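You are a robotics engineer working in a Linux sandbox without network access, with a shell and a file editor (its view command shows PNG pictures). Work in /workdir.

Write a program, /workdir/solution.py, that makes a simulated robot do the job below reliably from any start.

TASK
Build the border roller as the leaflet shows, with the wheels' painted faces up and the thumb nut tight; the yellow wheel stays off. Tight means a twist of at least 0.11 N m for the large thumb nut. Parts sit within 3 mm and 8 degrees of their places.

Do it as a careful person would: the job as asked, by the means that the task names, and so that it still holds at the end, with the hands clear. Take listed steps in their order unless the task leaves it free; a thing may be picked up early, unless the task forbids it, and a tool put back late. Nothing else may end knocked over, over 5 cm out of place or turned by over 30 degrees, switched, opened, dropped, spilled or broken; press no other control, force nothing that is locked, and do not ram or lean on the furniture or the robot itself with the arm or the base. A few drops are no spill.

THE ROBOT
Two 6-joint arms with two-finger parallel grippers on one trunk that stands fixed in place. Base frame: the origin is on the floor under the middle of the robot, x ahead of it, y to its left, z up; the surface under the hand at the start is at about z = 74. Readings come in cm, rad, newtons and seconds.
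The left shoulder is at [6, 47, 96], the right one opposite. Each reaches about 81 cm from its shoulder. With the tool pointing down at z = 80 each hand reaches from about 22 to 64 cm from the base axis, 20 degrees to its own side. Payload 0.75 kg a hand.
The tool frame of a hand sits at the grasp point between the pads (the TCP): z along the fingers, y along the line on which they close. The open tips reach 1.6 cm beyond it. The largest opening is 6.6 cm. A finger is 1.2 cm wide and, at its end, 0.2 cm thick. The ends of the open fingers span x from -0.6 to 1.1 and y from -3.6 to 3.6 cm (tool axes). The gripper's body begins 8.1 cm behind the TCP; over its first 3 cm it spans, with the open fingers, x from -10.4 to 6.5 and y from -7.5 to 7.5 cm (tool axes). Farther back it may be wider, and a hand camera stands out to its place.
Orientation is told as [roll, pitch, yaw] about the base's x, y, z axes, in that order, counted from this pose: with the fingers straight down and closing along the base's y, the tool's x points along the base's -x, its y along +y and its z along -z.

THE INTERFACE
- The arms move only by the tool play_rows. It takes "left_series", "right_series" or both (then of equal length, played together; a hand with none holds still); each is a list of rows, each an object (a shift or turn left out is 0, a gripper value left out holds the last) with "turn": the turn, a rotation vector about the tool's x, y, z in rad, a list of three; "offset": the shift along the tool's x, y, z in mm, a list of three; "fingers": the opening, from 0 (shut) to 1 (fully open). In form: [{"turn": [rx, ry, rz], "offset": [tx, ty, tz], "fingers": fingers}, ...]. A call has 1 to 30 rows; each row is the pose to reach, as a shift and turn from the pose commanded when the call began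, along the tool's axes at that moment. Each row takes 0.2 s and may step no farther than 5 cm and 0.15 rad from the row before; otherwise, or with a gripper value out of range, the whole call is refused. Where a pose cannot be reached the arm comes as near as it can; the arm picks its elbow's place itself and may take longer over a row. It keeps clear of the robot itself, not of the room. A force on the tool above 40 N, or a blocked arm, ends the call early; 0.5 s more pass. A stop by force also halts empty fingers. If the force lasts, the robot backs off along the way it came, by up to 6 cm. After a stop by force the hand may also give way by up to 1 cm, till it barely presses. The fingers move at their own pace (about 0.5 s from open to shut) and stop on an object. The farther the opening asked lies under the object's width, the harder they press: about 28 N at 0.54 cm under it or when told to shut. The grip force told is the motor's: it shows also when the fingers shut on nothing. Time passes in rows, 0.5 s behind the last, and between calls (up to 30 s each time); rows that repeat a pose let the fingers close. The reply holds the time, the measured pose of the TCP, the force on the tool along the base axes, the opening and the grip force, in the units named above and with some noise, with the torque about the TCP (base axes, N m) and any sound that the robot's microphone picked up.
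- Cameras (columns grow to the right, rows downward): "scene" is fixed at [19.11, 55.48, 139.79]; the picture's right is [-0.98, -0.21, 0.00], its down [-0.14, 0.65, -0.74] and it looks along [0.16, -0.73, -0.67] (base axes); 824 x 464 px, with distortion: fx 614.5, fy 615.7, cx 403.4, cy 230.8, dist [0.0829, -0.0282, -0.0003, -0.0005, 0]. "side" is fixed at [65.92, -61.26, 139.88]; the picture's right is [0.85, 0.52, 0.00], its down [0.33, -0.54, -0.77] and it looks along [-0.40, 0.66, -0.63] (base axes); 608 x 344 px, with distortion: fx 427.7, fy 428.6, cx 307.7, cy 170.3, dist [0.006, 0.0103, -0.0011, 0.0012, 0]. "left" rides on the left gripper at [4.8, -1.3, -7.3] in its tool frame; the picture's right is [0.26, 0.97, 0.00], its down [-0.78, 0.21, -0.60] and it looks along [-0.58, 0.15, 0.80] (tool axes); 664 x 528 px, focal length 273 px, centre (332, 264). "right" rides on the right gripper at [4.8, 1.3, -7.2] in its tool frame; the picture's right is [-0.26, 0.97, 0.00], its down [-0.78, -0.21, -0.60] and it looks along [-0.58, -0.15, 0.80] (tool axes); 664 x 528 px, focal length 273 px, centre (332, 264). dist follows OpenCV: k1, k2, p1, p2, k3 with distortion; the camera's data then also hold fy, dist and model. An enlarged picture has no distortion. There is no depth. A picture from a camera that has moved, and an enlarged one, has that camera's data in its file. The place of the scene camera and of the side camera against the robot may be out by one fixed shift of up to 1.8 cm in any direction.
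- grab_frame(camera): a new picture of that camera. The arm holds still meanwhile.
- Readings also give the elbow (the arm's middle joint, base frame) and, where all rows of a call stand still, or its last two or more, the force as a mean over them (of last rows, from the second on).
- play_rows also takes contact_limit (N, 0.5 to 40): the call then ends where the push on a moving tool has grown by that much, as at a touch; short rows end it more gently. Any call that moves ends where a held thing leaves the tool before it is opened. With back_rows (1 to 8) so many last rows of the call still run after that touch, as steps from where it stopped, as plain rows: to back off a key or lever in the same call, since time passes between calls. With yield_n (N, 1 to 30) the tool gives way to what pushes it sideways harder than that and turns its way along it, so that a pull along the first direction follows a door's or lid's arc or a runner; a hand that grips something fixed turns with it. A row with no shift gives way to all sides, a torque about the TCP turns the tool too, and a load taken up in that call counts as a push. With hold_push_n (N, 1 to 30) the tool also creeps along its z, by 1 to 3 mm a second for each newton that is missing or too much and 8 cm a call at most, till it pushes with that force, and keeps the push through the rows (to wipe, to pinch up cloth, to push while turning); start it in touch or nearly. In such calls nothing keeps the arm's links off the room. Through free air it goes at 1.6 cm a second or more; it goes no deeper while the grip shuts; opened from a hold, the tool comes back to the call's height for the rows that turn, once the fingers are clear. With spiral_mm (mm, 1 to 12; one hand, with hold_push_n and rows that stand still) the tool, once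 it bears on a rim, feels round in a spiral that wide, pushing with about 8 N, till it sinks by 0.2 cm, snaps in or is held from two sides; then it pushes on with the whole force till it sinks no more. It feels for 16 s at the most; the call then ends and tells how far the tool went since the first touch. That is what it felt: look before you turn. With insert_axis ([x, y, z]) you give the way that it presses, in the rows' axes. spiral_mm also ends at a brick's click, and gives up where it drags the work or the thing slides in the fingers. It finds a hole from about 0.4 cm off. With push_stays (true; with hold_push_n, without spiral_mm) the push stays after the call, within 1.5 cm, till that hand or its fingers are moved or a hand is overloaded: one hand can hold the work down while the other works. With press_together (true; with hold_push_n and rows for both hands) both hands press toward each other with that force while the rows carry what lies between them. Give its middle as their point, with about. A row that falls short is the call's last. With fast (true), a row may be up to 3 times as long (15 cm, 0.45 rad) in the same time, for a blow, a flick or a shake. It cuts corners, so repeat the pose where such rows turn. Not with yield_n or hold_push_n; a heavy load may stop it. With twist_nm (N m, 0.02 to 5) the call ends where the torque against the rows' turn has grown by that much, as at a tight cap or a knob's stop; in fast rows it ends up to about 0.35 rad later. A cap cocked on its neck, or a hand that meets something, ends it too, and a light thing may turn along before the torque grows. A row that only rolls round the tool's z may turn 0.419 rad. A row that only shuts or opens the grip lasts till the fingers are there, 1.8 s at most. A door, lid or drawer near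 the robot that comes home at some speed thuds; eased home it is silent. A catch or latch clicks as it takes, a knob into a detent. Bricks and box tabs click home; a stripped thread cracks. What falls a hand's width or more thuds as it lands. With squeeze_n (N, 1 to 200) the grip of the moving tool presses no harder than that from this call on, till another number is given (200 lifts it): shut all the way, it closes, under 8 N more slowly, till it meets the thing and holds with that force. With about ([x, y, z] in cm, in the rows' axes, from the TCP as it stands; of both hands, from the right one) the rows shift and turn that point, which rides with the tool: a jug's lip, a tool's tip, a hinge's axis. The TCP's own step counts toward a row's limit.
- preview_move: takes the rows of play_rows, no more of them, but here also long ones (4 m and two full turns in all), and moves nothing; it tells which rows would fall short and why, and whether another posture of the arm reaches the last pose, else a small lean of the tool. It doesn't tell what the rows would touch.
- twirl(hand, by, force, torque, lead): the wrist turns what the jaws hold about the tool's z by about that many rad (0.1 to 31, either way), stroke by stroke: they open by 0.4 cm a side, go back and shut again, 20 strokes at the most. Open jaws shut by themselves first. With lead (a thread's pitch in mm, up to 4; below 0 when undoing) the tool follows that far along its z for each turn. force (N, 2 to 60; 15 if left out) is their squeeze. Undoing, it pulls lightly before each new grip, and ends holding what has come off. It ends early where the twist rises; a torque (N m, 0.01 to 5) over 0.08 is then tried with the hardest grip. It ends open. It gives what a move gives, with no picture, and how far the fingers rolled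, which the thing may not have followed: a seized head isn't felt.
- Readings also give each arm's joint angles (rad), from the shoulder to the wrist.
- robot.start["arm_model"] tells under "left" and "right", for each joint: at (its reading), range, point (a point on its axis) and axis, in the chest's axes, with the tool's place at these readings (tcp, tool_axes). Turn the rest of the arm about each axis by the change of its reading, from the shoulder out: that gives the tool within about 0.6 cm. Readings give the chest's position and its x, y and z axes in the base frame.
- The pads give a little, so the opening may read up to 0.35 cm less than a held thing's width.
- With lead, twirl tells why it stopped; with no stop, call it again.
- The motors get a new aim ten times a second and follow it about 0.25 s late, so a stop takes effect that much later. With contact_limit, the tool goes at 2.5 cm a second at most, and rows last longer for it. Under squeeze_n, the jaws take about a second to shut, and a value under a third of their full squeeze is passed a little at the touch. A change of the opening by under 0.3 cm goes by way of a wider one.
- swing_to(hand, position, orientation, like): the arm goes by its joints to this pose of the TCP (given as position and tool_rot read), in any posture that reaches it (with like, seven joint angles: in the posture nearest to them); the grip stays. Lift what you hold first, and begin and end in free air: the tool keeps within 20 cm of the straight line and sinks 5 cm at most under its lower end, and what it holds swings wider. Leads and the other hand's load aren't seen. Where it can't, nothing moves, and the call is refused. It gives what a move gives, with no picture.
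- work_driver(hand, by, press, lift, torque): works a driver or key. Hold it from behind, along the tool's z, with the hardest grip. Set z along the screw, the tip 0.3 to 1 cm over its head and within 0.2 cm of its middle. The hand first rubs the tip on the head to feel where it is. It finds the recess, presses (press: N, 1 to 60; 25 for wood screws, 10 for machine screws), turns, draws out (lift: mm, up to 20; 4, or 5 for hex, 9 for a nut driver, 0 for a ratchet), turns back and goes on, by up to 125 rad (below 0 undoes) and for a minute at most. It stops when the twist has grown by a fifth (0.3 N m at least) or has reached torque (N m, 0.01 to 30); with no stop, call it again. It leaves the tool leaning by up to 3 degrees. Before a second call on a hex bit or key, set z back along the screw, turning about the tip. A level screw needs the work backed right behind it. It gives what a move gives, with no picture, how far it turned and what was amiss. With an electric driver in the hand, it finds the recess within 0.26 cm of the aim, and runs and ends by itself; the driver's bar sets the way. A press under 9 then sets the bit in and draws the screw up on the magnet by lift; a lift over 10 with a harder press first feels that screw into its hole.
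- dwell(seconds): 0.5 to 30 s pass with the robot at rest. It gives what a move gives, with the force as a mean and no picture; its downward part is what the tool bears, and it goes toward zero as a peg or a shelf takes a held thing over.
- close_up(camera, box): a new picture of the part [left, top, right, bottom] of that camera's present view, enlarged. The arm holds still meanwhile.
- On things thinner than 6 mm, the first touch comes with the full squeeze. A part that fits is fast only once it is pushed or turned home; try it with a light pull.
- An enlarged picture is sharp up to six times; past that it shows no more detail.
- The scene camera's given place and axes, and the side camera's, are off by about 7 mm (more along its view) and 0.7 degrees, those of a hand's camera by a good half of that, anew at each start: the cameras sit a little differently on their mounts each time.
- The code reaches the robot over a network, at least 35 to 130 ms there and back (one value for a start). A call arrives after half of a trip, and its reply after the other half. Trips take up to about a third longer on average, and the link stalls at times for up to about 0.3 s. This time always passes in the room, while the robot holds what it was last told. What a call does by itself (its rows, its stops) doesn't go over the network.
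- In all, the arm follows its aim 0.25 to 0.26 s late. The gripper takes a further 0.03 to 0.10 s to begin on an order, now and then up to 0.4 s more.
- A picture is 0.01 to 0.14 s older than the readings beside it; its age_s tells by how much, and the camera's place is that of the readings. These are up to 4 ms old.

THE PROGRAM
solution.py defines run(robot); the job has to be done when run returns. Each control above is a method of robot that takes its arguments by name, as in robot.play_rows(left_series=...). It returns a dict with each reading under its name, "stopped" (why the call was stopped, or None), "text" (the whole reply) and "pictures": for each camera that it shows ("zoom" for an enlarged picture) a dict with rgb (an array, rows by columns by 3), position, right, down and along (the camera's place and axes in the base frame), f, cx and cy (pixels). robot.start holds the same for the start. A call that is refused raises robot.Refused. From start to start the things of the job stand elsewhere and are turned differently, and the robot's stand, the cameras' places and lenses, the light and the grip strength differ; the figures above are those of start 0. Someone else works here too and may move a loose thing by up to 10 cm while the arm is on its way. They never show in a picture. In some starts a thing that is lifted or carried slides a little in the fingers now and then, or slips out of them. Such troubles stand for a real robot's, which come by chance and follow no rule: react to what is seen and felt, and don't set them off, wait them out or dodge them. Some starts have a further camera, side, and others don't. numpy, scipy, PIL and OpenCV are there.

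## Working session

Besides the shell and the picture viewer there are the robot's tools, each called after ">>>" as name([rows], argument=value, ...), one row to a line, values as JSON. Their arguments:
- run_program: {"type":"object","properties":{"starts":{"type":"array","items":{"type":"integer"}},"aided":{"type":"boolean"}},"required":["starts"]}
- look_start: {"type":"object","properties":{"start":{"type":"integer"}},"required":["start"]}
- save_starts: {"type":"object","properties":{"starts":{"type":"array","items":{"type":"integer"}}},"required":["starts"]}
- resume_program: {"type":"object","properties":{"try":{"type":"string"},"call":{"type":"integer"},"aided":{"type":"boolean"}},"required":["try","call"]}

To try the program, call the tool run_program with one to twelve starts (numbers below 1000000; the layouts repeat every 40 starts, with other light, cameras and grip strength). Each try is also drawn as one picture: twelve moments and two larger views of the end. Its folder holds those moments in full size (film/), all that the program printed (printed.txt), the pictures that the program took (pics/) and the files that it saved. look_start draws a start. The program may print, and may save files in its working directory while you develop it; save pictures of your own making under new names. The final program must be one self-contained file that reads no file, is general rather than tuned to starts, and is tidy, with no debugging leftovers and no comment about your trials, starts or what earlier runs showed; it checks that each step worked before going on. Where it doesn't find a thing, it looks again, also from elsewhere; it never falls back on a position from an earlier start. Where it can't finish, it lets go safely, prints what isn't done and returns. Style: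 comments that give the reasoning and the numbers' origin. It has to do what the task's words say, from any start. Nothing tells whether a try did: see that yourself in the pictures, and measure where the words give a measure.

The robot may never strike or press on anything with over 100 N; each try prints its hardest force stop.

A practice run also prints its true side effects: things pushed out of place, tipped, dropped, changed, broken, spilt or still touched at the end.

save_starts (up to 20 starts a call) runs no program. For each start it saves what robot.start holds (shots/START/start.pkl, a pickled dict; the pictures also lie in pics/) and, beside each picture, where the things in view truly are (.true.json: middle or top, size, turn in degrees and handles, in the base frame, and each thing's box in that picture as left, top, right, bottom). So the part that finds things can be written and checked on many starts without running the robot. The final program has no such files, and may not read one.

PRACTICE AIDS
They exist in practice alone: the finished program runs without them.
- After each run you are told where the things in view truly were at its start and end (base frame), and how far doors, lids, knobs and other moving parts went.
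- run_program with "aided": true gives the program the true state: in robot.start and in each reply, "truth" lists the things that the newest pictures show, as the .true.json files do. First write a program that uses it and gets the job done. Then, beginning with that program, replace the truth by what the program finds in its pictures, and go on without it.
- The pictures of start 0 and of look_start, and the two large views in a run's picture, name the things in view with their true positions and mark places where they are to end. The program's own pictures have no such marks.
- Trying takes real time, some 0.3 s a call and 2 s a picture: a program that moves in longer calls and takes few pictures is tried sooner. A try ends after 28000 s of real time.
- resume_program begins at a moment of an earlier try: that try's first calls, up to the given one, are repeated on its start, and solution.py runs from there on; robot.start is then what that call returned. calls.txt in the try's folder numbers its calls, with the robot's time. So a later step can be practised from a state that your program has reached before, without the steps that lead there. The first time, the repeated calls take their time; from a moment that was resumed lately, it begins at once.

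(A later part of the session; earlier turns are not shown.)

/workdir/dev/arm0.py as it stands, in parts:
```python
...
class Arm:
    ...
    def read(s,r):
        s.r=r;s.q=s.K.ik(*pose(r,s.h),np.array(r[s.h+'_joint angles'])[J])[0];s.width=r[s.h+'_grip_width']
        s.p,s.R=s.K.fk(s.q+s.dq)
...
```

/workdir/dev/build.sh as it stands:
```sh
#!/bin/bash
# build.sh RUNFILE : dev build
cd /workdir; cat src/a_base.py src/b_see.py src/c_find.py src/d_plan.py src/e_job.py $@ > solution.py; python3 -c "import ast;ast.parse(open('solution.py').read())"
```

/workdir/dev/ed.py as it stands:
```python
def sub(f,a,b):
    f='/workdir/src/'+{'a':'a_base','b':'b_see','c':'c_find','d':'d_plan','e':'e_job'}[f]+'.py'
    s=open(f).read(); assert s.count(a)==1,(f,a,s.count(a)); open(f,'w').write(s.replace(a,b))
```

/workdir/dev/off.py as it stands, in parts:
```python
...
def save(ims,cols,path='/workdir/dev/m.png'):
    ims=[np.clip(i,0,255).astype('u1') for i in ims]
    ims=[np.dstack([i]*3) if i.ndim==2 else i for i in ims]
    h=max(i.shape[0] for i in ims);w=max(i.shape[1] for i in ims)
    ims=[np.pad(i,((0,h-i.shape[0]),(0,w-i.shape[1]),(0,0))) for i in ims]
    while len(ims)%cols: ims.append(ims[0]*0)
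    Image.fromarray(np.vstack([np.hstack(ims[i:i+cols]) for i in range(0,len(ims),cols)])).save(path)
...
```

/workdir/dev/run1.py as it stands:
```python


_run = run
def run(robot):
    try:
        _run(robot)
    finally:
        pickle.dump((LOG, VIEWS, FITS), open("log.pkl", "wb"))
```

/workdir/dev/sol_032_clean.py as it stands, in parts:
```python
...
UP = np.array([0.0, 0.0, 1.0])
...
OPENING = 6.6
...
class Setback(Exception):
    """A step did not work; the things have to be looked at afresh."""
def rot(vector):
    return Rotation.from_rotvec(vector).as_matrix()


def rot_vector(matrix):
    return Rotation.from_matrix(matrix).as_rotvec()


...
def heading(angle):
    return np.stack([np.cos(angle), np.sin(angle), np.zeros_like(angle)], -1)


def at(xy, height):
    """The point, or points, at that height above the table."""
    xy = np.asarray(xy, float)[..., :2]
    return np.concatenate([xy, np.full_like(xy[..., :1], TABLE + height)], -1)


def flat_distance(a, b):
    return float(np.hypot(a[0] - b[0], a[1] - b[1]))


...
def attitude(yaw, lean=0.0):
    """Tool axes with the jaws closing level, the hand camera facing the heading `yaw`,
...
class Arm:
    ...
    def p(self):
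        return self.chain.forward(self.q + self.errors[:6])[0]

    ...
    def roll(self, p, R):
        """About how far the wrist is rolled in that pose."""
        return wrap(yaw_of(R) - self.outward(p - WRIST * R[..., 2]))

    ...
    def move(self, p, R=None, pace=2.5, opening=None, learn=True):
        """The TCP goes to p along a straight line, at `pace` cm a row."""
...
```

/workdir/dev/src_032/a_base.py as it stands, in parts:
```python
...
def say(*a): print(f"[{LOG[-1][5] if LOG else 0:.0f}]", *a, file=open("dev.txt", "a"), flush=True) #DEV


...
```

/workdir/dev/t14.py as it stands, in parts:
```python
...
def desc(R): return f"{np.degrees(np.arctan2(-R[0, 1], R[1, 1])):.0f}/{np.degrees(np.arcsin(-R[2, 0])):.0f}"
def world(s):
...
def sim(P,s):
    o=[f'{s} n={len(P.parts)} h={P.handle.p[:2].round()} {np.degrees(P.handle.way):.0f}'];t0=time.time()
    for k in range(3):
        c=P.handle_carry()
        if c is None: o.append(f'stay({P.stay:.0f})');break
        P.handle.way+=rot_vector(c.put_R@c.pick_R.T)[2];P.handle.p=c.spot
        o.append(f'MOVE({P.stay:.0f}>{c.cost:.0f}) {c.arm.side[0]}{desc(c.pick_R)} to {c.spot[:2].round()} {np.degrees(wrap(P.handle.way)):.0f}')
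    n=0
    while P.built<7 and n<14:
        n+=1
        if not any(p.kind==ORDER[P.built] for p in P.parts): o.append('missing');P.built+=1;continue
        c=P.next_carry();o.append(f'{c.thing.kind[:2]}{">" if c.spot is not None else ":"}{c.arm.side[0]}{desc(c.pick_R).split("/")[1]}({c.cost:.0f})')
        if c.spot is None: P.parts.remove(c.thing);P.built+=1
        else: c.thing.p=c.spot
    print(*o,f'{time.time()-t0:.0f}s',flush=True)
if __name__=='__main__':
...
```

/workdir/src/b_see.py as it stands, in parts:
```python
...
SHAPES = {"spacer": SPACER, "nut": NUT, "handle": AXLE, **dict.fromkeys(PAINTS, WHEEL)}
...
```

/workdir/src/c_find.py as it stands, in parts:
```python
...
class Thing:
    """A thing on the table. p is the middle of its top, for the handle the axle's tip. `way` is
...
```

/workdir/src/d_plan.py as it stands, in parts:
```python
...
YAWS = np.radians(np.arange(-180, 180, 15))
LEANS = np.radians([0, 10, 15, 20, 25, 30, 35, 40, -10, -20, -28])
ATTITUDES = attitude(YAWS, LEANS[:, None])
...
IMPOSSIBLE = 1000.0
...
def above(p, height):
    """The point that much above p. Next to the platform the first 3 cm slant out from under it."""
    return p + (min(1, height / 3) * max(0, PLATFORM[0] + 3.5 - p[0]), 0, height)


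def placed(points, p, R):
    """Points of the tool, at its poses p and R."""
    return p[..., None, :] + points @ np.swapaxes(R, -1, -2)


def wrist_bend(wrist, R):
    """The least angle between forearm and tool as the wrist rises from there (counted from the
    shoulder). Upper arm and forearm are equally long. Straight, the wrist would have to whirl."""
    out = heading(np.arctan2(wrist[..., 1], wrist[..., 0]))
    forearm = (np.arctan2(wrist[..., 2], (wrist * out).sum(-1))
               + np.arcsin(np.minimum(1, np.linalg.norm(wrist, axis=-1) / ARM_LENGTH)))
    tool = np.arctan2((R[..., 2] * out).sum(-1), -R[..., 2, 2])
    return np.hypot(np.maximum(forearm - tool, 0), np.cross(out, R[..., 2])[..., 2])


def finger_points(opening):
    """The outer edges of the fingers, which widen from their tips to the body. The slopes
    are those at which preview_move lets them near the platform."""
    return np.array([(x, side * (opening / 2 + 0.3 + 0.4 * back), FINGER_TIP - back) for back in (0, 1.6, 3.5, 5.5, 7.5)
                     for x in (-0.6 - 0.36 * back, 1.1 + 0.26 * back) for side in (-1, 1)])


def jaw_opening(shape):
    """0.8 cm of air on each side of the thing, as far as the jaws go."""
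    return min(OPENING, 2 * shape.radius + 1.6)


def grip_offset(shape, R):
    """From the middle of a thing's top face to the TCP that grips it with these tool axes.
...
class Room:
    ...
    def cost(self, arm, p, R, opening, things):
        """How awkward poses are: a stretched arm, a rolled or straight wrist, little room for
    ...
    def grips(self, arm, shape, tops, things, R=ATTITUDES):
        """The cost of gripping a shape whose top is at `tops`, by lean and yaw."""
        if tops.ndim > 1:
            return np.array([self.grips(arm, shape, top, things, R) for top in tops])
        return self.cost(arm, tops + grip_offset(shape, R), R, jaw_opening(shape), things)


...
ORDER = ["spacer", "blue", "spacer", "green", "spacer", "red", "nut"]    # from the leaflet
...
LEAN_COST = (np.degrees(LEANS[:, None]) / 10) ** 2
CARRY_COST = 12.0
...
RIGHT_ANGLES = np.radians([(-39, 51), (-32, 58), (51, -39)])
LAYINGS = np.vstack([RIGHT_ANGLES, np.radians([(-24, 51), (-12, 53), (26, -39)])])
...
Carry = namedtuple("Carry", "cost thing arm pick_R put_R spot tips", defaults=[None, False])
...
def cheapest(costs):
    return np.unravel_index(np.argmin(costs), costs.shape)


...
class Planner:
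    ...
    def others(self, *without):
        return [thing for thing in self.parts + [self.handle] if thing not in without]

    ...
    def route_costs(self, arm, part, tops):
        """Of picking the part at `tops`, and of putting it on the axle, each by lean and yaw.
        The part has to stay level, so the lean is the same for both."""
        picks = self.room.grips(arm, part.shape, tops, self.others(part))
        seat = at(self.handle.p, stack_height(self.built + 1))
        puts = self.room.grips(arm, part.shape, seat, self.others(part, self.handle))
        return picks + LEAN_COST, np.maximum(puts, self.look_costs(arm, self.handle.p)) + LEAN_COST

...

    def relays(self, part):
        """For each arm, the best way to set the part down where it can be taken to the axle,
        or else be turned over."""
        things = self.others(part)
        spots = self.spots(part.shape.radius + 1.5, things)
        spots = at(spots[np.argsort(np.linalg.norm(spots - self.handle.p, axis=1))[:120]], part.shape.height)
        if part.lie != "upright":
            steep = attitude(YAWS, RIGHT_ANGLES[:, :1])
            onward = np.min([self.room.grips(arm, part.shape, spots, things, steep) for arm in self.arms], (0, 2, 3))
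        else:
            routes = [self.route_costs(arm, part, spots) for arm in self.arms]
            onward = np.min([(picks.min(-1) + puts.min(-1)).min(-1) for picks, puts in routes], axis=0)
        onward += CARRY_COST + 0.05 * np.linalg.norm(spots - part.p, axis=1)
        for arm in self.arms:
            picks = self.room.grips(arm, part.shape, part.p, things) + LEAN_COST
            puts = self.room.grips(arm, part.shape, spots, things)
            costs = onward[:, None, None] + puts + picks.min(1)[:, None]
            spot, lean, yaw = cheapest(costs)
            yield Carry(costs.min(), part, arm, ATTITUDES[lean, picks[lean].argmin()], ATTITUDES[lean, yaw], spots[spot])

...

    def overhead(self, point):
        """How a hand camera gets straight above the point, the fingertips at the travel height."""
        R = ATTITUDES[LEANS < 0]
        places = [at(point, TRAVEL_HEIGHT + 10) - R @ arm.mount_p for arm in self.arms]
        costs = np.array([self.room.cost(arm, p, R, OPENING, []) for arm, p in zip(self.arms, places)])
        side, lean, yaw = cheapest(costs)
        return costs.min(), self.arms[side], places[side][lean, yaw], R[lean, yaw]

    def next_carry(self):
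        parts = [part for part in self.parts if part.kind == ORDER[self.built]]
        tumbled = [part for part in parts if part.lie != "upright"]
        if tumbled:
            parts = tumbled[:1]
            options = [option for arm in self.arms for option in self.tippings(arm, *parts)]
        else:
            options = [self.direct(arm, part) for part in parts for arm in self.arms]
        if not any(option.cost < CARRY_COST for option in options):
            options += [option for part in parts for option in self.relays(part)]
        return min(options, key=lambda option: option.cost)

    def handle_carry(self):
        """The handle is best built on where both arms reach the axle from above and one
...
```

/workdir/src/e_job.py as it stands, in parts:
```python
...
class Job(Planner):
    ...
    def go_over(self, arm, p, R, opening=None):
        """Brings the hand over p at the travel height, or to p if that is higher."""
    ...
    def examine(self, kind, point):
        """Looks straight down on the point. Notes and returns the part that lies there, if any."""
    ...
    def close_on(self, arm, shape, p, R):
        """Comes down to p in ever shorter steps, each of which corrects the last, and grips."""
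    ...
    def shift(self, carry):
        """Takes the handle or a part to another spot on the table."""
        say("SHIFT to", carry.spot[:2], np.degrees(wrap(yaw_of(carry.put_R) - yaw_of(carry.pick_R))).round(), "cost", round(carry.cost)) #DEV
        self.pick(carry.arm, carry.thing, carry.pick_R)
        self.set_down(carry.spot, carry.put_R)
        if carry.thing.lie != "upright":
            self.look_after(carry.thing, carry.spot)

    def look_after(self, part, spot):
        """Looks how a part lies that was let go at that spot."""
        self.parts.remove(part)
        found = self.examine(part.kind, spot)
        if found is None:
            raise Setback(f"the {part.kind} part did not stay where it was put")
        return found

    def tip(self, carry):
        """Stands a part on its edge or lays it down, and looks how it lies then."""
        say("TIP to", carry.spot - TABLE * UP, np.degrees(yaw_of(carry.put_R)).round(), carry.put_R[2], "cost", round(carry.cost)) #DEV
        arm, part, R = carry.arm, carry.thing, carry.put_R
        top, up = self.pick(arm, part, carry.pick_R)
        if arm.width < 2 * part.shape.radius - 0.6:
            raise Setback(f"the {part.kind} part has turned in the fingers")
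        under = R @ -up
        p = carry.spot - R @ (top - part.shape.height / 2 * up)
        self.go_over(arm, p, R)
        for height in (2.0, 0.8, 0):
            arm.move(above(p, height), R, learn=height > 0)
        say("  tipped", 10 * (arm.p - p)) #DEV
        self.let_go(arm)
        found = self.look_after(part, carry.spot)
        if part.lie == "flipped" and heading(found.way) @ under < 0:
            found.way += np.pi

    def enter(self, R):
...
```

```bash
cd /workdir; tail -22 runs/035_start3/dev.txt; ls runs/035_start3/pics | tail -5
```

```text
[514]   find spacer [ 5.7  -1.42] 0.33 spacer False
[514]   blob [0.32 0.3 ] [1.06 2.1 ] 45
[514]   examined spacer [34. 12.] -> (array([34.32, 12.3 ]), 'on edge', np.float64(225.0))
[514] SHIFT to [34. 12.] 0.0 cost 12
[514] PICK spacer [34.32 12.3 ] left -45.0 0.0
[530]   closing [-0.78 -0.88  0.37]
[532]   grip 0.76
[539]   set down [0.04 0.12 0.75]
[544]   find spacer [ 2.21 -5.21] 0.32 spacer False
[544]   blob [-0.09 -0.02] [1.04 1.98] 45
[544]   examined spacer [34. 12.] -> (array([33.91, 11.98]), 'on edge', np.float64(225.0))
[544] TIP to [34.   -8.    1.22] -15.0 [ 0.63  0.   -0.78] cost 2
[544] PICK spacer [33.91 11.98] right 45.0 51.0
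[562]   closing [-0.5  -0.48 -0.31]
[563]   grip 1.77
[575]   tipped [0.33 0.83 0.29]
[582]   find spacer [1.22 3.64] 0.62 spacer False
[582]   examined spacer [34. -8.] -> (array([34.12, -7.64]), 'upright', np.float64(0.0))
[582] TIP to [34.  12.   1.1] 45.0 [-0.78  0.   -0.63] cost 2
[582] PICK spacer [34.12 -7.64] right -15.0 -39.0
[587]   find spacer [ 0.49 -0.13] 0.63 spacer False
[589]   find spacer [ 4.78 -0.6 ] 0.03 spacer False
371_zoom.png
373_zoom.json
373_zoom.png
377_scene.json
377_scene.png
```

```bash
cd /workdir; python3 -c "
from PIL import Image
import glob
ps=sorted(glob.glob('runs/035_start3/pics/*zoom.png'))[-3:]
print(ps)
ims=[Image.open(p).resize((400,400)) for p in ps]
m=Image.new('RGB',(1200,400))
for i,im in enumerate(ims): m.paste(im,(400*i,0))
m.save('dev/m.png')"
```

```text
['runs/035_start3/pics/368_zoom.png', 'runs/035_start3/pics/371_zoom.png', 'runs/035_start3/pics/373_zoom.png']
```

View /workdir/dev/m.png

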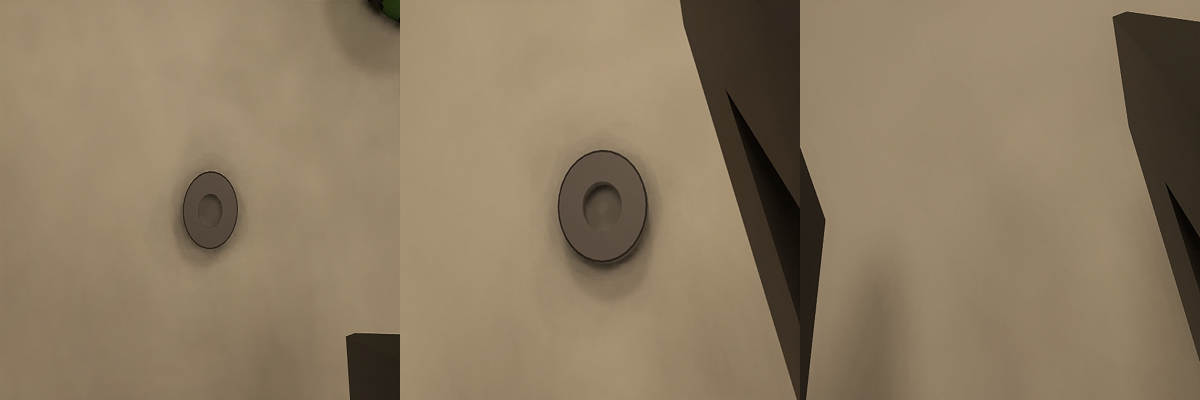

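```bash
cd /workdir/dev; cat > /tmp/e1.py <<'E'
import sys; sys.path.insert(0,'/workdir/dev')
from ed import sub
import re
src=open('/workdir/src/d_plan.py').read()
a=src.index("    def relays(self, part):"); b=src.index("    def overhead(self, point):")
new='''    def landings(self, part, room):
        """The spots nearest the handle that leave that much room round the part."""
        spots = self.spots(part.shape.radius + room, self.others(part))
        return spots[np.argsort(np.linalg.norm(spots - self.handle.p, axis=1))[:120]]

    def releases(self, arm, part, spots, before, after):
        """A part that has been tipped from one lean to the other is let go with itself, or else
        the fingers, just off the table. Returns its middle by spot, and the cost by spot and yaw."""
        flat, opening = SHAPES[part.kind], jaw_opening(part.shape)
        R, puts = attitude(0.0, before), attitude(YAWS, after)
        to_tcp = puts @ R.T @ (grip_offset(part.shape, R) + part.shape.height / 2 * UP)
        left = np.pi / 2 - abs(after - before)
        depth = flat.radius if part.lie == "flipped" else flat.radius * np.sin(left) + flat.height / 2 * np.cos(left)
        middles = at(spots, 0.1 + max(depth, -placed(finger_points(opening), to_tcp, puts)[..., 2].min()))
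        things = [thing for thing in self.others() if flat_distance(thing.p, part.p) > 0]
        return middles, 10 * left + self.room.cost(arm, middles[:, None] + to_tcp, puts, opening, things)

    def laying_costs(self, part, spots):
        """Of laying the part down if it stood on its edge at the spots, by the heading of its top face."""
        edge, things, costs = Thing(part.kind, part.p, lie="on edge"), self.others(part), []
        for arm in self.arms:
            for before, after in LAYINGS:
                R = attitude(YAWS + np.pi * (after < before), before)
                costs.append(self.room.grips(arm, edge.shape, at(spots, edge.shape.height), things, R)
                             + self.releases(arm, edge, spots, before, after)[1].min())
        return np.min(costs, axis=0)

    def tippings(self, part):
        """Ways to tip a part about the line on which the jaws close: onto its edge, where it
        can be laid down from, or from its edge with the top face up."""
        spots, flipped = self.landings(part, 3), part.lie == "flipped"
        onward = self.laying_costs(part, spots) if flipped else np.zeros((1, len(YAWS)))
        onward = onward + 0.05 * np.linalg.norm(spots - self.handle.p, axis=1)[:, None]
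        for arm in self.arms:
            for before, after in RIGHT_ANGLES if flipped else LAYINGS:
                back = after < before
                picks = attitude(YAWS if flipped else [part.way + np.pi * back], before)
                costs = self.room.grips(arm, part.shape, part.p, self.others(part), picks)
                middles, puts = self.releases(arm, part, spots, before, after)
                totals = costs.min() + puts + np.roll(onward, back * len(YAWS) // 2, axis=1)
                spot, yaw = cheapest(totals)
                yield Carry(totals.min(), part, arm, picks[costs.argmin()], attitude(YAWS[yaw], after), middles[spot], True)

    def relays(self, part):
        """For each arm, the best way to set the part down where it can be taken to the axle,
        or else be turned over."""
        things, spots = self.others(part), at(self.landings(part, 1.5), part.shape.height)
        pick_Rs, aslant = attitude(part.way + YAWS, LEANS[:, None]), 0
        if part.lie == "upright":
            routes = [self.route_costs(arm, part, spots) for arm in self.arms]
            onward = np.min([(picks.min(-1) + puts.min(-1)).min(-1) for picks, puts in routes], axis=0)[:, None]
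        elif part.lie == "on edge":
            onward, aslant = self.laying_costs(part, spots), np.abs(np.sin(2 * YAWS)) > 0.1
        else:
            onward = 2 * self.laying_costs(part, spots).min(1, keepdims=True)    # there are two steps to come
        onward = onward + np.zeros_like(YAWS) + CARRY_COST + 0.05 * np.linalg.norm(spots - part.p, axis=1)[:, None]
        # By spot, the yaw of the pick against the part's heading, and that of the put.
        steps = np.arange(len(YAWS))
        onward = onward[:, (steps - steps[:, None] + len(YAWS) // 2) % len(YAWS)]
        for arm in self.arms:
            picks = self.room.grips(arm, part.shape, part.p, things, pick_Rs) + LEAN_COST + IMPOSSIBLE * aslant
            puts = self.room.grips(arm, part.shape, spots, things)
            costs = onward[:, None] + picks[:, :, None] + puts[:, :, None]
            spot, lean, pick, put = cheapest(costs)
            yield Carry(costs.min(), part, arm, pick_Rs[lean, pick], ATTITUDES[lean, put], spots[spot])

'''
src=src[:a]+new+src[b:]
open('/workdir/src/d_plan.py','w').write(src)
sub('d','''        if tumbled:
            parts = tumbled[:1]
            options = [option for arm in self.arms for option in self.tippings(arm, *parts)]
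        else:''','''        if tumbled:
            parts = tumbled[:1]
            options = [] if parts[0].lie == "askew" else list(self.tippings(*parts))
        else:''')
sub('d','''    """The least angle between forearm and tool as the wrist rises from there (counted from the
    shoulder). Upper arm and forearm are equally long. Straight, the wrist would have to whirl."""''',
'''    """The least angle between forearm and tool as the wrist rises from there (counted from the
    shoulder). Upper arm and forearm are equally long. Straight or bent upwards, the wrist would whirl."""''')
sub('d','''    return np.hypot(np.maximum(forearm - tool, 0), np.cross(out, R[..., 2])[..., 2])''',
'''    return np.hypot(forearm - tool, np.cross(out, R[..., 2])[..., 2]) * (forearm > tool)''')
sub('e','''        if carry.thing.lie != "upright":
            self.look_after(carry.thing, carry.spot)

    def look_after(self, part, spot):
        """Looks how a part lies that was let go at that spot."""
        self.parts.remove(part)
        found = self.examine(part.kind, spot)
        if found is None:
            raise Setback(f"the {part.kind} part did not stay where it was put")
        return found
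''','''        if carry.thing.lie != "upright":
            self.look_after(carry)

    def look_after(self, carry):
        """Looks how a tumbled part lies after the carry. On its edge, its top face is on the
        side that the hand has turned it to."""
        part = carry.thing
        self.parts.remove(part)
        found = self.examine(part.kind, carry.spot)
        if found is None:
            raise Setback(f"the {part.kind} part did not stay where it was put")
        top = carry.put_R @ carry.pick_R.T @ (-UP if part.lie == "flipped" else heading(part.way))
        if found.lie == "on edge" and heading(found.way) @ top < -0.5:
            found.way += np.pi
''')
sub('e','''        under = R @ -up
''','')
sub('e','''        found = self.look_after(part, carry.spot)
        if part.lie == "flipped" and heading(found.way) @ under < 0:
            found.way += np.pi
''','''        self.look_after(carry)
''')
E
python3 /tmp/e1.py; cat > t32.py <<'E'
from t14 import *
def simt(P,s,kind,lie,rng):
    part=[p for p in P.parts if p.kind==kind][0];P.parts.remove(part)
    sp=P.spots(SHAPES[kind].radius+.3,P.others());sp=sp[np.linalg.norm(sp[:,:2]-part.p[:2],axis=1)<12]
    part=Thing(kind,sp[rng.integers(len(sp))],rng.uniform(-3,3),lie);P.parts.append(part);P.built=ORDER.index(kind)
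    o=[f'{s} {kind} {lie} {part.p[:2].round()} d={flat_distance(part.p,P.handle.p):.0f}'];t0=time.time()
    for n in range(8):
        c=P.next_carry();o.append(f'{part.lie[:4]}{"~" if c.tips else ">" if c.spot is not None else ":"}{c.arm.side[0]}{desc(c.pick_R).split("/")[1]}({c.cost:.0f})')
        if c.spot is None or c.cost>=1000: break
        top=c.put_R@c.pick_R.T@(-UP if part.lie=='flipped' else UP if part.lie=='upright' else heading(part.way))
        P.parts.remove(part)
        part=Thing(kind,c.spot,np.arctan2(top[1],top[0])*(abs(top[2])<.5),'upright' if top[2]>.5 else 'flipped' if top[2]<-.5 else 'on edge');P.parts.append(part)
    print(*o,f'{time.time()-t0:.0f}s',flush=True)
for s in map(int,sys.argv[1:]):
    rng=np.random.default_rng(s)
    P=world(s);c=P.handle_carry()
    if c: P.handle.way+=rot_vector(c.put_R@c.pick_R.T)[2];P.handle.p=c.spot
    keep=list(P.parts)
    for kind,lie in(('nut','flipped'),('nut','on edge'),('blue','flipped'),('spacer','on edge')):
        P.parts=[p for p in keep if kind!='nut' or p.kind in('nut','yellow')];simt(P,s,kind,lie,rng)
E
nproc; for i in 0 1 2 3; do OMP_NUM_THREADS=1 python3 t32.py $((i*3+2)) $((i*3+13)) $((i*3+25)) > /tmp/t32_$i.txt 2>&1 & done; wait; cat /tmp/t32_?.txt
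```

```text
2
2 nut flipped [40. 20.] d=23 flip~l-39(5) on e~l-39(3) upri:l10(7) 9s
2 nut on edge [28. 22.] d=22 on e~l-12(14) upri:r-10(4) 12s
2 blue flipped [40. -2.] d=12 flip>r0(23) flip~l-32(14) on e~r26(6) upri:r-10(4) 41s
2 spacer on edge [24. 10.] d=11 on e>l0(1037) 31s
13 nut flipped [38. 22.] d=23 flip~l-39(4) on e~r51(2) upri:r0(0) 8s
13 nut on edge [38. 18.] d=20 on e~l26(6) upri:l0(0) 3s
13 blue flipped [56. 18.] d=34 flip~l-32(5) on e~l-39(3) upri:l0(1) 11s
13 spacer on edge [40. 16.] d=20 on e~l26(7) upri:l0(0) 8s
25 nut flipped [48. 18.] d=24 flip~l-39(4) on e~r51(3) upri:r-10(3) 8s
25 nut on edge [42.  8.] d=13 on e>l15(17) on e~l-39(2) upri:l20(12) 14s
25 blue flipped [54.  2.] d=22 flip~l51(5) on e~r51(2) upri:r0(1) 9s
25 spacer on edge [38. 10.] d=12 on e>l-10(17) on e~l51(3) upri:l10(3) 21s
5 nut flipped [30. -4.] d=7 flip~r51(9) on e~r26(6) upri:r-10(4) 9s
5 nut on edge [32. -4.] d=6 on e>r20(21) on e~r-39(3) upri:l20(14) 22s
5 blue flipped [40. 28.] d=27 flip~l-32(4) on e~l-39(3) upri:r-10(4) 16s
5 spacer on edge [ 28. -12.] d=15 on e>r0(23) on e~r-39(5) upri:l0(0) 41s
16 nut flipped [ 38. -26.] d=25 flip~r-39(4) on e~l51(2) upri:l-10(5) 9s
16 nut on edge [ 38. -24.] d=23 on e>r-20(19) on e~r-39(3) upri:r10(8) 13s
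16 blue flipped [52.  8.] d=24 flip~l-32(4) on e~r51(2) upri:r0(0) 14s
16 spacer on edge [ 36. -24.] d=23 on e>r-10(17) on e~r-39(3) upri:r-0(0) 34s
28 nut flipped [42. 14.] d=21 flip~l51(5) on e~r51(2) upri:r0(0) 6s
28 nut on edge [46. 14.] d=24 on e~l51(3) upri:l0(0) 1s
28 blue flipped [48. 24.] d=33 flip~l51(4) on e~l51(2) upri:l-10(3) 7s
28 spacer on edge [40.  8.] d=16 on e~l-12(13) upri:l0(0) 14s
8 nut flipped [44. -8.] d=22 flip~l51(5) on e~r51(2) upri:r-10(3) 8s
8 nut on edge [36.  2.] d=12 on e~r-39(4) upri:l0(0) 2s
8 blue flipped [50. 10.] d=27 flip~l51(7) on e~r51(4) upri:r20(9) 3s
8 spacer on edge [46. 16.] d=26 on e~l-12(10) upri:r10(3) 5s
19 nut flipped [38. 12.] d=17 flip~l-39(4) on e~r51(3) upri:r0(1) 8s
19 nut on edge [36.  0.] d=10 on e~r51(3) upri:r0(1) 2s
19 blue flipped [54.  8.] d=29 flip~l-39(5) on e~r51(2) upri:r0(1) 10s
19 spacer on edge [ 22. -12.] d=13 on e>r20(25) on e~r-39(3) upri:l10(3) 40s
31 nut flipped [48.  0.] d=14 flip~l51(5) on e~l51(3) upri:l0(1) 9s
31 nut on edge [52.  2.] d=18 on e>l25(26) on e~l51(3) upri:l0(1) 14s
31 blue flipped [22. 18.] d=22 flip~l-39(4) on e~l-39(2) upri:l15(9) 14s
31 spacer on edge [26. 10.] d=13 on e>l-10(21) on e~l-39(3) upri:r0(2) 37s
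11 nut flipped [50. 12.] d=18 flip~l51(5) on e~l51(3) upri:l-10(3) 9s
11 nut on edge [50. 10.] d=17 on e>l10(15) on e~l51(3) upri:l-10(3) 14s
11 blue flipped [56. 26.] d=33 flip~l51(5) on e~l51(3) upri:l-10(10) 9s
11 spacer on edge [34. 20.] d=20 on e>l0(15) on e~l51(4) upri:l-10(4) 35s
22 nut flipped [36. 20.] d=24 flip~l-39(4) on e~r51(2) upri:r0(0) 9s
22 nut on edge [28. 18.] d=20 on e>l-10(16) on e~r51(2) upri:r0(0) 13s
22 blue flipped [42. -6.] d=16 flip~r-32(4) on e~l51(2) upri:l0(0) 7s
22 spacer on edge [26.  4.] d=6 on e>l30(33) on e~r51(3) upri:l0(0) 40s
34 nut flipped [34. 14.] d=15 flip~l-39(4) on e~r51(3) upri:r0(0) 9s
34 nut on edge [32. 16.] d=16 on e~r51(6) upri:r0(0) 2s
34 blue flipped [44. 10.] d=19 flip~r51(5) on e~l51(2) upri:l0(0) 5s
34 spacer on edge [36.  4.] d=9 on e~l-24(15) upri:r0(0) 20s
```

```bash
cd /workdir; cat > dev/exp9.py <<'E'


ATTEMPTS = 30
_thread = Job.thread
def thread(job, carry, done={}):
    names = {"spacer": "black spacer", "nut": "large thumb nut", "blue": "blue wave wheel", "green": "green tree wheel", "red": "red hill wheel"}
    part = carry.thing
    if job.built in done or job.built not in (0, 4, 5, 6):
        return _thread(job, carry)
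    done[job.built] = 1
    robot = job.robot
    random = np.random.default_rng(int(part.p[0] * 100))
    for n in range(3 if part.kind == "red" else 6):
        costs = np.array([job.room.grips(a, part.shape, part.p, job.others(part)) + LEAN_COST for a in job.arms])
        if costs.min() > 15: break
        side, lean, yaw = cheapest(costs); arm = job.arms[side]; R = ATTITUDES[lean, yaw]
        offset = grip_offset(part.shape, R)
        job.go_over(arm, part.p + offset, R, jaw_opening(part.shape))
        arm.move(above(part.p + offset, 3), R)
        job.close_on(arm, part.shape, part.p + offset, R)
        tilt = random.normal(0, 0.3 if part.kind == "red" else 0.12, 3)
        arm.move(above(arm.p, 9), rot(tilt) @ arm.R)
        arm.move(arm.p + 4 * UP, opening=jaw_opening(part.shape), pace=1.0)
        arm.move(arm.p + 4 * UP, R, opening=OPENING)
        robot.dwell(seconds=2)
        T = robot.grab_frame(camera=arm.side)["truth"]; VIEWS.append(None)
        T = T["things"] if isinstance(T, dict) else T
        T = [t for t in T if t["name"] == names[part.kind] and all(flat_distance(t["centre"], o.p) > 1 for o in job.others(part))]
        if not T:
            say("DROP", part.kind, "lost"); break
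        t = min(T, key=lambda t: flat_distance(t["centre"], part.p))
        say("DROP", part.kind, "moved", round(flat_distance(t["centre"], part.p), 1), t["centre"], "yaw", t["yaw"], "tilt", t["tilt"])
        part.p = at(t["centre"], part.shape.height)
        if t["tilt"] > 10 and (part.kind != "spacer" or t["tilt"] < 170 or n > 2): break
    raise Setback("dropped")
Job.thread = thread
E
dev/build.sh dev/exp9.py dev/run1.py
```

```text
(no output)
```

>>> run_program(starts=[4,13,19,22,28,34], aided=true)

```text
start 4: the program ran to its end; ended at 1356 s after 762 calls; force stops 0; side effects: none; picture: runs/036_start4/film.png
truly, at the start (base frame, cm): roller handle middle [40.5, -11.7, 79.1], turned -167.0 degrees; black spacer middle [33.1, 15.0, 74.4], turned -75.0 degrees; blue wave wheel middle [46.2, 11.4, 74.8], turned -49.0 degrees; black spacer middle [35.7, 4.6, 74.4], turned 93.0 degrees; green tree wheel middle [35.7, -27.4, 74.8], turned 41.0 degrees; black spacer middle [49.3, -21.2, 74.4], turned -173.0 degrees; red hill wheel middle [39.4, -0.7, 74.8], turned 0.0 degrees; large thumb nut middle [34.6, -19.2, 74.7], turned 150.0 degrees; blue globe segment middle [32.4, -40.3, 79.9], turned -90.0 degrees; red globe segment middle [40.6, -40.3, 79.9], turned -90.0 degrees; green globe segment middle [48.8, -40.3, 79.9], turned -90.0 degrees; yellow road wheel middle [55.7, -17.0, 74.8], turned -129.0 degrees; drying board middle [44.7, -40.0, 74.9], turned -90.0 degrees; purple globe segment middle [57.0, -40.3, 79.9], turned -90.0 degrees; leaflet middle [72.1, -7.0, 87.3], turned -94.0 degrees; globe pillar middle [48.2, -50.5, 84.0], turned 180.0 degrees
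truly, at the end (base frame, cm): roller handle middle [29.1, -8.3, 79.1], turned -91.0 degrees; black spacer middle [29.3, -0.4, 78.6], turned -26.0 degrees; blue wave wheel middle [29.3, -0.3, 77.4], turned -5.0 degrees; black spacer middle [29.3, -0.4, 81.0], turned -142.0 degrees; green tree wheel middle [29.3, -0.4, 79.8], turned 45.0 degrees; black spacer middle [29.3, -0.4, 76.2], turned 160.0 degrees; red hill wheel middle [29.3, -0.4, 82.2], turned -14.0 degrees; large thumb nut middle [29.3, -0.4, 83.8], turned 9.0 degrees; blue globe segment middle [32.4, -40.3, 79.9], turned -90.0 degrees; red globe segment middle [40.6, -40.3, 79.9], turned -90.0 degrees; green globe segment middle [48.8, -40.3, 79.9], turned -90.0 degrees; drying board middle [44.7, -40.0, 74.9], turned -90.0 degrees; south cap middle [34.7, -53.0, 79.3], turned -90.0 degrees; model hut middle [48.8, 37.8, 75.3], turned 180.0 degrees; long sand layer middle [44.0, 47.4, 74.5], turned -90.0 degrees; globe pillar middle [48.2, -50.5, 84.0], turned 180.0 degrees
Looking again: the fingers did not close on the part.
Looking again: dropped.
Looking again: the right arm did not arrive (stopped in row 6 (right hand): the held thing left the tool; the commanded pose is now the measured one).
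Looking again: dropped.
The roller is built and its nut is tight.

start 13: the program ran to its end; ended at 1287 s after 641 calls; force stops 0; side effects: none; picture: runs/036_start13/film.png
truly, at the start (base frame, cm): roller handle middle [34.0, 2.8, 79.1], turned -10.0 degrees; black spacer middle [45.6, 12.8, 74.4], turned 86.0 degrees; blue wave wheel middle [55.6, 20.0, 74.8], turned 88.0 degrees; black spacer middle [33.7, 15.3, 74.4], turned -63.0 degrees; green tree wheel middle [28.5, -9.5, 74.8], turned -134.0 degrees; black spacer middle [34.8, -20.9, 74.4], turned 2.0 degrees; red hill wheel middle [48.8, 2.5, 74.8], turned 107.0 degrees; large thumb nut middle [29.3, 21.2, 74.7], turned -20.0 degrees; red globe segment middle [35.6, -30.3, 79.9], turned -90.0 degrees; blue globe segment middle [27.4, -30.3, 79.9], turned -90.0 degrees; green globe segment middle [43.8, -30.3, 79.9], turned -90.0 degrees; drying board middle [39.7, -30.0, 74.9], turned -90.0 degrees; yellow road wheel middle [50.7, -7.0, 74.8], turned -129.0 degrees; purple globe segment middle [52.0, -30.3, 79.9], turned -90.0 degrees; globe pillar middle [43.2, -40.5, 84.0], turned 180.0 degrees; model hut middle [43.8, 47.8, 75.3], turned 180.0 degrees
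truly, at the end (base frame, cm): roller handle middle [32.5, -3.2, 79.1], turned -41.0 degrees; black spacer middle [26.4, 2.0, 76.2], turned 130.0 degrees; blue wave wheel middle [26.4, 2.0, 77.4], turned -32.0 degrees; black spacer middle [27.8, 5.5, 74.9], turned 5.0 degrees; green tree wheel middle [26.4, 1.9, 79.8], turned -59.0 degrees; red hill wheel middle [48.8, 2.5, 74.8], turned 107.0 degrees; large thumb nut middle [29.3, 21.2, 74.7], turned -20.0 degrees; blue globe segment middle [27.4, -30.3, 79.9], turned -90.0 degrees; red globe segment middle [35.6, -30.3, 79.9], turned -90.0 degrees; green globe segment middle [43.8, -30.3, 79.9], turned -90.0 degrees; south cap middle [29.7, -43.0, 79.3], turned -90.0 degrees; drying board middle [39.7, -30.0, 74.9], turned -90.0 degrees; globe pillar middle [43.2, -40.5, 84.0], turned 180.0 degrees; purple globe segment middle [52.0, -30.3, 79.9], turned -90.0 degrees; model hut middle [43.8, 47.8, 75.3], turned 180.0 degrees; weighted globe foot middle [39.7, -55.0, 75.7], turned -90.0 degrees
Looking again: the fingers did not close on the part.
Looking again: dropped.
Looking again: the fingers did not close on the part.
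Giving up: the spacer part is not to be seen.
Not done: putting on the spacer part, putting on the red part, putting on the nut part, tightening the nut.

start 19: the program ran to its end; ended at 1282 s after 752 calls; force stops 0; side effects: none; picture: runs/036_start19/film.png
truly, at the start (base frame, cm): roller handle middle [32.4, -3.2, 79.1], turned -160.0 degrees; black spacer middle [32.3, -12.4, 74.4], turned 8.0 degrees; blue wave wheel middle [54.3, 7.1, 74.8], turned -87.0 degrees; black spacer middle [31.0, 9.1, 74.4], turned 136.0 degrees; green tree wheel middle [40.4, -15.3, 74.8], turned 5.0 degrees; black spacer middle [45.7, 5.0, 74.4], turned -97.0 degrees; red hill wheel middle [25.4, 19.4, 74.8], turned 67.0 degrees; large thumb nut middle [36.4, 10.7, 74.7], turned 116.0 degrees; red globe segment middle [35.6, -30.3, 79.9], turned -90.0 degrees; blue globe segment middle [27.4, -30.3, 79.9], turned -90.0 degrees; yellow road wheel middle [50.7, -7.0, 74.8], turned -129.0 degrees; green globe segment middle [43.8, -30.3, 79.9], turned -90.0 degrees; drying board middle [39.7, -30.0, 74.9], turned -90.0 degrees; purple globe segment middle [52.0, -30.3, 79.9], turned -90.0 degrees; globe pillar middle [43.2, -40.5, 84.0], turned -180.0 degrees; south cap middle [29.7, -43.0, 79.3], turned -90.0 degrees
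truly, at the end (base frame, cm): roller handle middle [26.1, -7.5, 79.1], turned -84.0 degrees; black spacer middle [25.2, 0.4, 76.2], turned -127.0 degrees; blue wave wheel middle [25.2, 0.5, 77.4], turned -162.0 degrees; black spacer middle [25.2, 0.5, 78.6], turned 78.0 degrees; green tree wheel middle [25.2, 0.5, 79.8], turned -10.0 degrees; black spacer middle [25.2, 0.5, 81.0], turned -70.0 degrees; red hill wheel middle [25.2, 0.5, 82.2], turned 66.0 degrees; large thumb nut middle [25.2, 0.5, 83.8], turned -50.0 degrees; blue globe segment middle [27.4, -30.3, 79.9], turned -90.0 degrees; red globe segment middle [35.6, -30.3, 79.9], turned -90.0 degrees; green globe segment middle [43.8, -30.3, 79.9], turned -90.0 degrees; south cap middle [29.7, -43.0, 79.3], turned -90.0 degrees; drying board middle [39.7, -30.0, 74.9], turned -90.0 degrees; globe pillar middle [43.2, -40.5, 84.0], turned -180.0 degrees; purple globe segment middle [52.0, -30.3, 79.9], turned -90.0 degrees; weighted globe foot middle [39.7, -55.0, 75.7], turned -90.0 degrees
Looking again: the fingers did not close on the part.
Looking again: dropped.
Looking again: dropped.
Looking again: dropped.
The roller is built and its nut is tight.

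start 22: the program ran to its end; ended at 815 s after 452 calls; force stops 0; side effects: none; picture: runs/036_start22/film.png
truly, at the start (base frame, cm): roller handle middle [31.5, -4.5, 79.1], turned -155.0 degrees; black spacer middle [20.8, 12.8, 74.4], turned 71.0 degrees; blue wave wheel middle [48.0, -1.3, 74.8], turned -34.0 degrees; black spacer middle [45.0, 18.4, 74.4], turned 16.0 degrees; green tree wheel middle [27.7, -16.2, 74.8], turned -46.0 degrees; black spacer middle [38.2, 7.0, 74.4], turned -110.0 degrees; red hill wheel middle [27.8, 8.5, 74.8], turned 33.0 degrees; large thumb nut middle [31.3, 17.8, 74.7], turned -45.0 degrees; green globe segment middle [38.8, -35.3, 79.9], turned -90.0 degrees; purple globe segment middle [47.0, -35.3, 79.9], turned -90.0 degrees; red globe segment middle [30.6, -35.3, 79.9], turned -90.0 degrees; drying board middle [34.7, -35.0, 74.9], turned -90.0 degrees; yellow road wheel middle [45.7, -12.0, 74.8], turned -129.0 degrees; blue globe segment middle [22.4, -35.3, 79.9], turned -90.0 degrees; globe pillar middle [38.2, -45.5, 84.0], turned -180.0 degrees; leaflet middle [64.8, -5.7, 87.3], turned -93.0 degrees
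truly, at the end (base frame, cm): roller handle middle [31.5, -8.1, 79.1], turned -50.0 degrees; black spacer middle [26.3, -2.1, 81.0], turned -39.0 degrees; blue wave wheel middle [26.3, -2.1, 77.4], turned 43.0 degrees; black spacer middle [26.4, -2.0, 76.2], turned 47.0 degrees; green tree wheel middle [26.3, -2.1, 79.8], turned 1.0 degrees; black spacer middle [26.3, -2.1, 78.6], turned -102.0 degrees; red hill wheel middle [19.8, 3.9, 74.8], turned -112.0 degrees; large thumb nut middle [31.3, 17.8, 74.7], turned -45.0 degrees; red globe segment middle [30.6, -35.3, 79.9], turned -90.0 degrees; blue globe segment middle [22.4, -35.3, 79.9], turned -90.0 degrees; green globe segment middle [38.8, -35.3, 79.9], turned -90.0 degrees; drying board middle [34.7, -35.0, 74.9], turned -90.0 degrees; purple globe segment middle [47.0, -35.3, 79.9], turned -90.0 degrees; globe pillar middle [38.2, -45.5, 84.0], turned -180.0 degrees; south cap middle [24.7, -48.0, 79.3], turned -90.0 degrees; model hut middle [38.8, 42.8, 75.3], turned 180.0 degrees
Looking again: the fingers did not close on the part.
Looking again: dropped.
Looking again: dropped.
Giving up: the red part cannot be brought to the axle.
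Not done: putting on the red part, putting on the nut part, tightening the nut.

start 28: the program ran to its end; ended at 1377 s after 796 calls; force stops 0; side effects: none; picture: runs/036_start28/film.png
truly, at the start (base frame, cm): roller handle middle [28.9, 2.2, 79.1], turned -148.0 degrees; black spacer middle [49.7, 13.0, 74.4], turned 21.0 degrees; blue wave wheel middle [47.9, 29.3, 74.8], turned -158.0 degrees; black spacer middle [31.4, 17.2, 74.4], turned 12.0 degrees; green tree wheel middle [26.0, -14.2, 74.8], turned 81.0 degrees; black spacer middle [30.9, 12.5, 74.4], turned -10.0 degrees; red hill wheel middle [29.7, 23.9, 74.8], turned 142.0 degrees; large thumb nut middle [38.7, 15.9, 74.7], turned -143.0 degrees; yellow road wheel middle [45.7, -2.0, 74.8], turned -129.0 degrees; red globe segment middle [30.6, -25.3, 79.9], turned -90.0 degrees; green globe segment middle [38.8, -25.3, 79.9], turned -90.0 degrees; blue globe segment middle [22.4, -25.3, 79.9], turned -90.0 degrees; purple globe segment middle [47.0, -25.3, 79.9], turned -90.0 degrees; drying board middle [34.7, -25.0, 74.9], turned -90.0 degrees; model hut middle [38.8, 52.8, 75.3], turned 180.0 degrees; leaflet middle [64.1, 9.7, 87.3], turned -89.0 degrees
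truly, at the end (base frame, cm): roller handle middle [31.7, -3.3, 79.1], turned -44.0 degrees; blue wave wheel middle [25.9, 2.3, 77.4], turned -112.0 degrees; black spacer middle [25.9, 2.3, 76.2], turned -11.0 degrees; green tree wheel middle [25.9, 2.3, 79.8], turned -9.0 degrees; black spacer middle [25.9, 2.3, 78.6], turned -127.0 degrees; red hill wheel middle [25.9, 2.3, 82.2], turned -111.0 degrees; large thumb nut middle [25.9, 2.3, 83.8], turned 82.0 degrees; blue globe segment middle [22.4, -25.3, 79.9], turned -90.0 degrees; red globe segment middle [30.6, -25.3, 79.9], turned -90.0 degrees; green globe segment middle [38.8, -25.3, 79.9], turned -90.0 degrees; globe pillar middle [38.2, -35.5, 84.0], turned 180.0 degrees; south cap middle [24.7, -38.0, 79.3], turned -90.0 degrees; drying board middle [34.7, -25.0, 74.9], turned -90.0 degrees; purple globe segment middle [47.0, -25.3, 79.9], turned -90.0 degrees; weighted globe foot middle [34.7, -50.0, 75.7], turned -90.0 degrees; model hut middle [38.8, 52.8, 75.3], turned 180.0 degrees
Looking again: dropped.
Looking again: the fingers did not close on the part.
Looking again: dropped.
Looking again: dropped.
Looking again: the nut part is not where or as it was.
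The roller is built and its nut is tight.

start 34: the program ran to its end; ended at 1553 s after 870 calls; force stops 1, the hardest at 45 N; side effects: none; picture: runs/036_start34/film.png
truly, at the start (base frame, cm): roller handle middle [36.0, -1.0, 79.1], turned -172.0 degrees; black spacer middle [30.9, 10.0, 74.4], turned -82.0 degrees; blue wave wheel middle [54.3, 14.0, 74.8], turned -29.0 degrees; black spacer middle [43.4, 5.9, 74.4], turned -56.0 degrees; green tree wheel middle [38.5, -9.9, 74.8], turned -61.0 degrees; black spacer middle [45.0, -18.2, 74.4], turned -69.0 degrees; red hill wheel middle [34.7, 19.3, 74.8], turned -151.0 degrees; large thumb nut middle [43.0, 20.1, 74.7], turned 18.0 degrees; red globe segment middle [35.6, -30.3, 79.9], turned -90.0 degrees; yellow road wheel middle [50.7, -7.0, 74.8], turned -129.0 degrees; blue globe segment middle [27.4, -30.3, 79.9], turned -90.0 degrees; green globe segment middle [43.8, -30.3, 79.9], turned -90.0 degrees; drying board middle [39.7, -30.0, 74.9], turned -90.0 degrees; purple globe segment middle [52.0, -30.3, 79.9], turned -90.0 degrees; model hut middle [43.8, 47.8, 75.3], turned 180.0 degrees; lighthouse tower middle [45.8, 53.4, 76.2], turned -175.0 degrees
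truly, at the end (base frame, cm): roller handle middle [28.1, -7.9, 79.1], turned -81.0 degrees; black spacer middle [26.7, 0.0, 81.0], turned -33.0 degrees; blue wave wheel middle [26.8, 0.0, 77.4], turned -137.0 degrees; black spacer middle [26.7, 0.0, 78.6], turned -151.0 degrees; green tree wheel middle [26.7, 0.0, 79.8], turned -80.0 degrees; red hill wheel middle [26.7, 0.0, 82.2], turned -111.0 degrees; large thumb nut middle [26.7, 0.0, 83.8], turned 39.0 degrees; blue globe segment middle [27.4, -30.3, 79.9], turned -90.0 degrees; red globe segment middle [35.6, -30.3, 79.9], turned -90.0 degrees; green globe segment middle [43.8, -30.3, 79.9], turned -90.0 degrees; south cap middle [29.7, -43.0, 79.3], turned -90.0 degrees; drying board middle [39.7, -30.0, 74.9], turned -90.0 degrees; globe pillar middle [43.2, -40.5, 84.0], turned -180.0 degrees; purple globe segment middle [52.0, -30.3, 79.9], turned -90.0 degrees; weighted globe foot middle [39.7, -55.0, 75.7], turned -90.0 degrees; lighthouse tower middle [45.8, 53.4, 76.2], turned -175.0 degrees
Looking again: the right arm did not arrive (stopped in row 3 (right hand): the force on the tool passed its limit at 45 N (the readings are from after the stop); the commanded pose is now the measured one).
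Looking again: the left arm did not arrive (stopped in row 2 (left hand): the held thing left the tool; the commanded pose is now the measured one).
Looking again: dropped.
Looking again: dropped.
Looking again: dropped.
Looking again: dropped.
The roller is built and its nut is tight.
```

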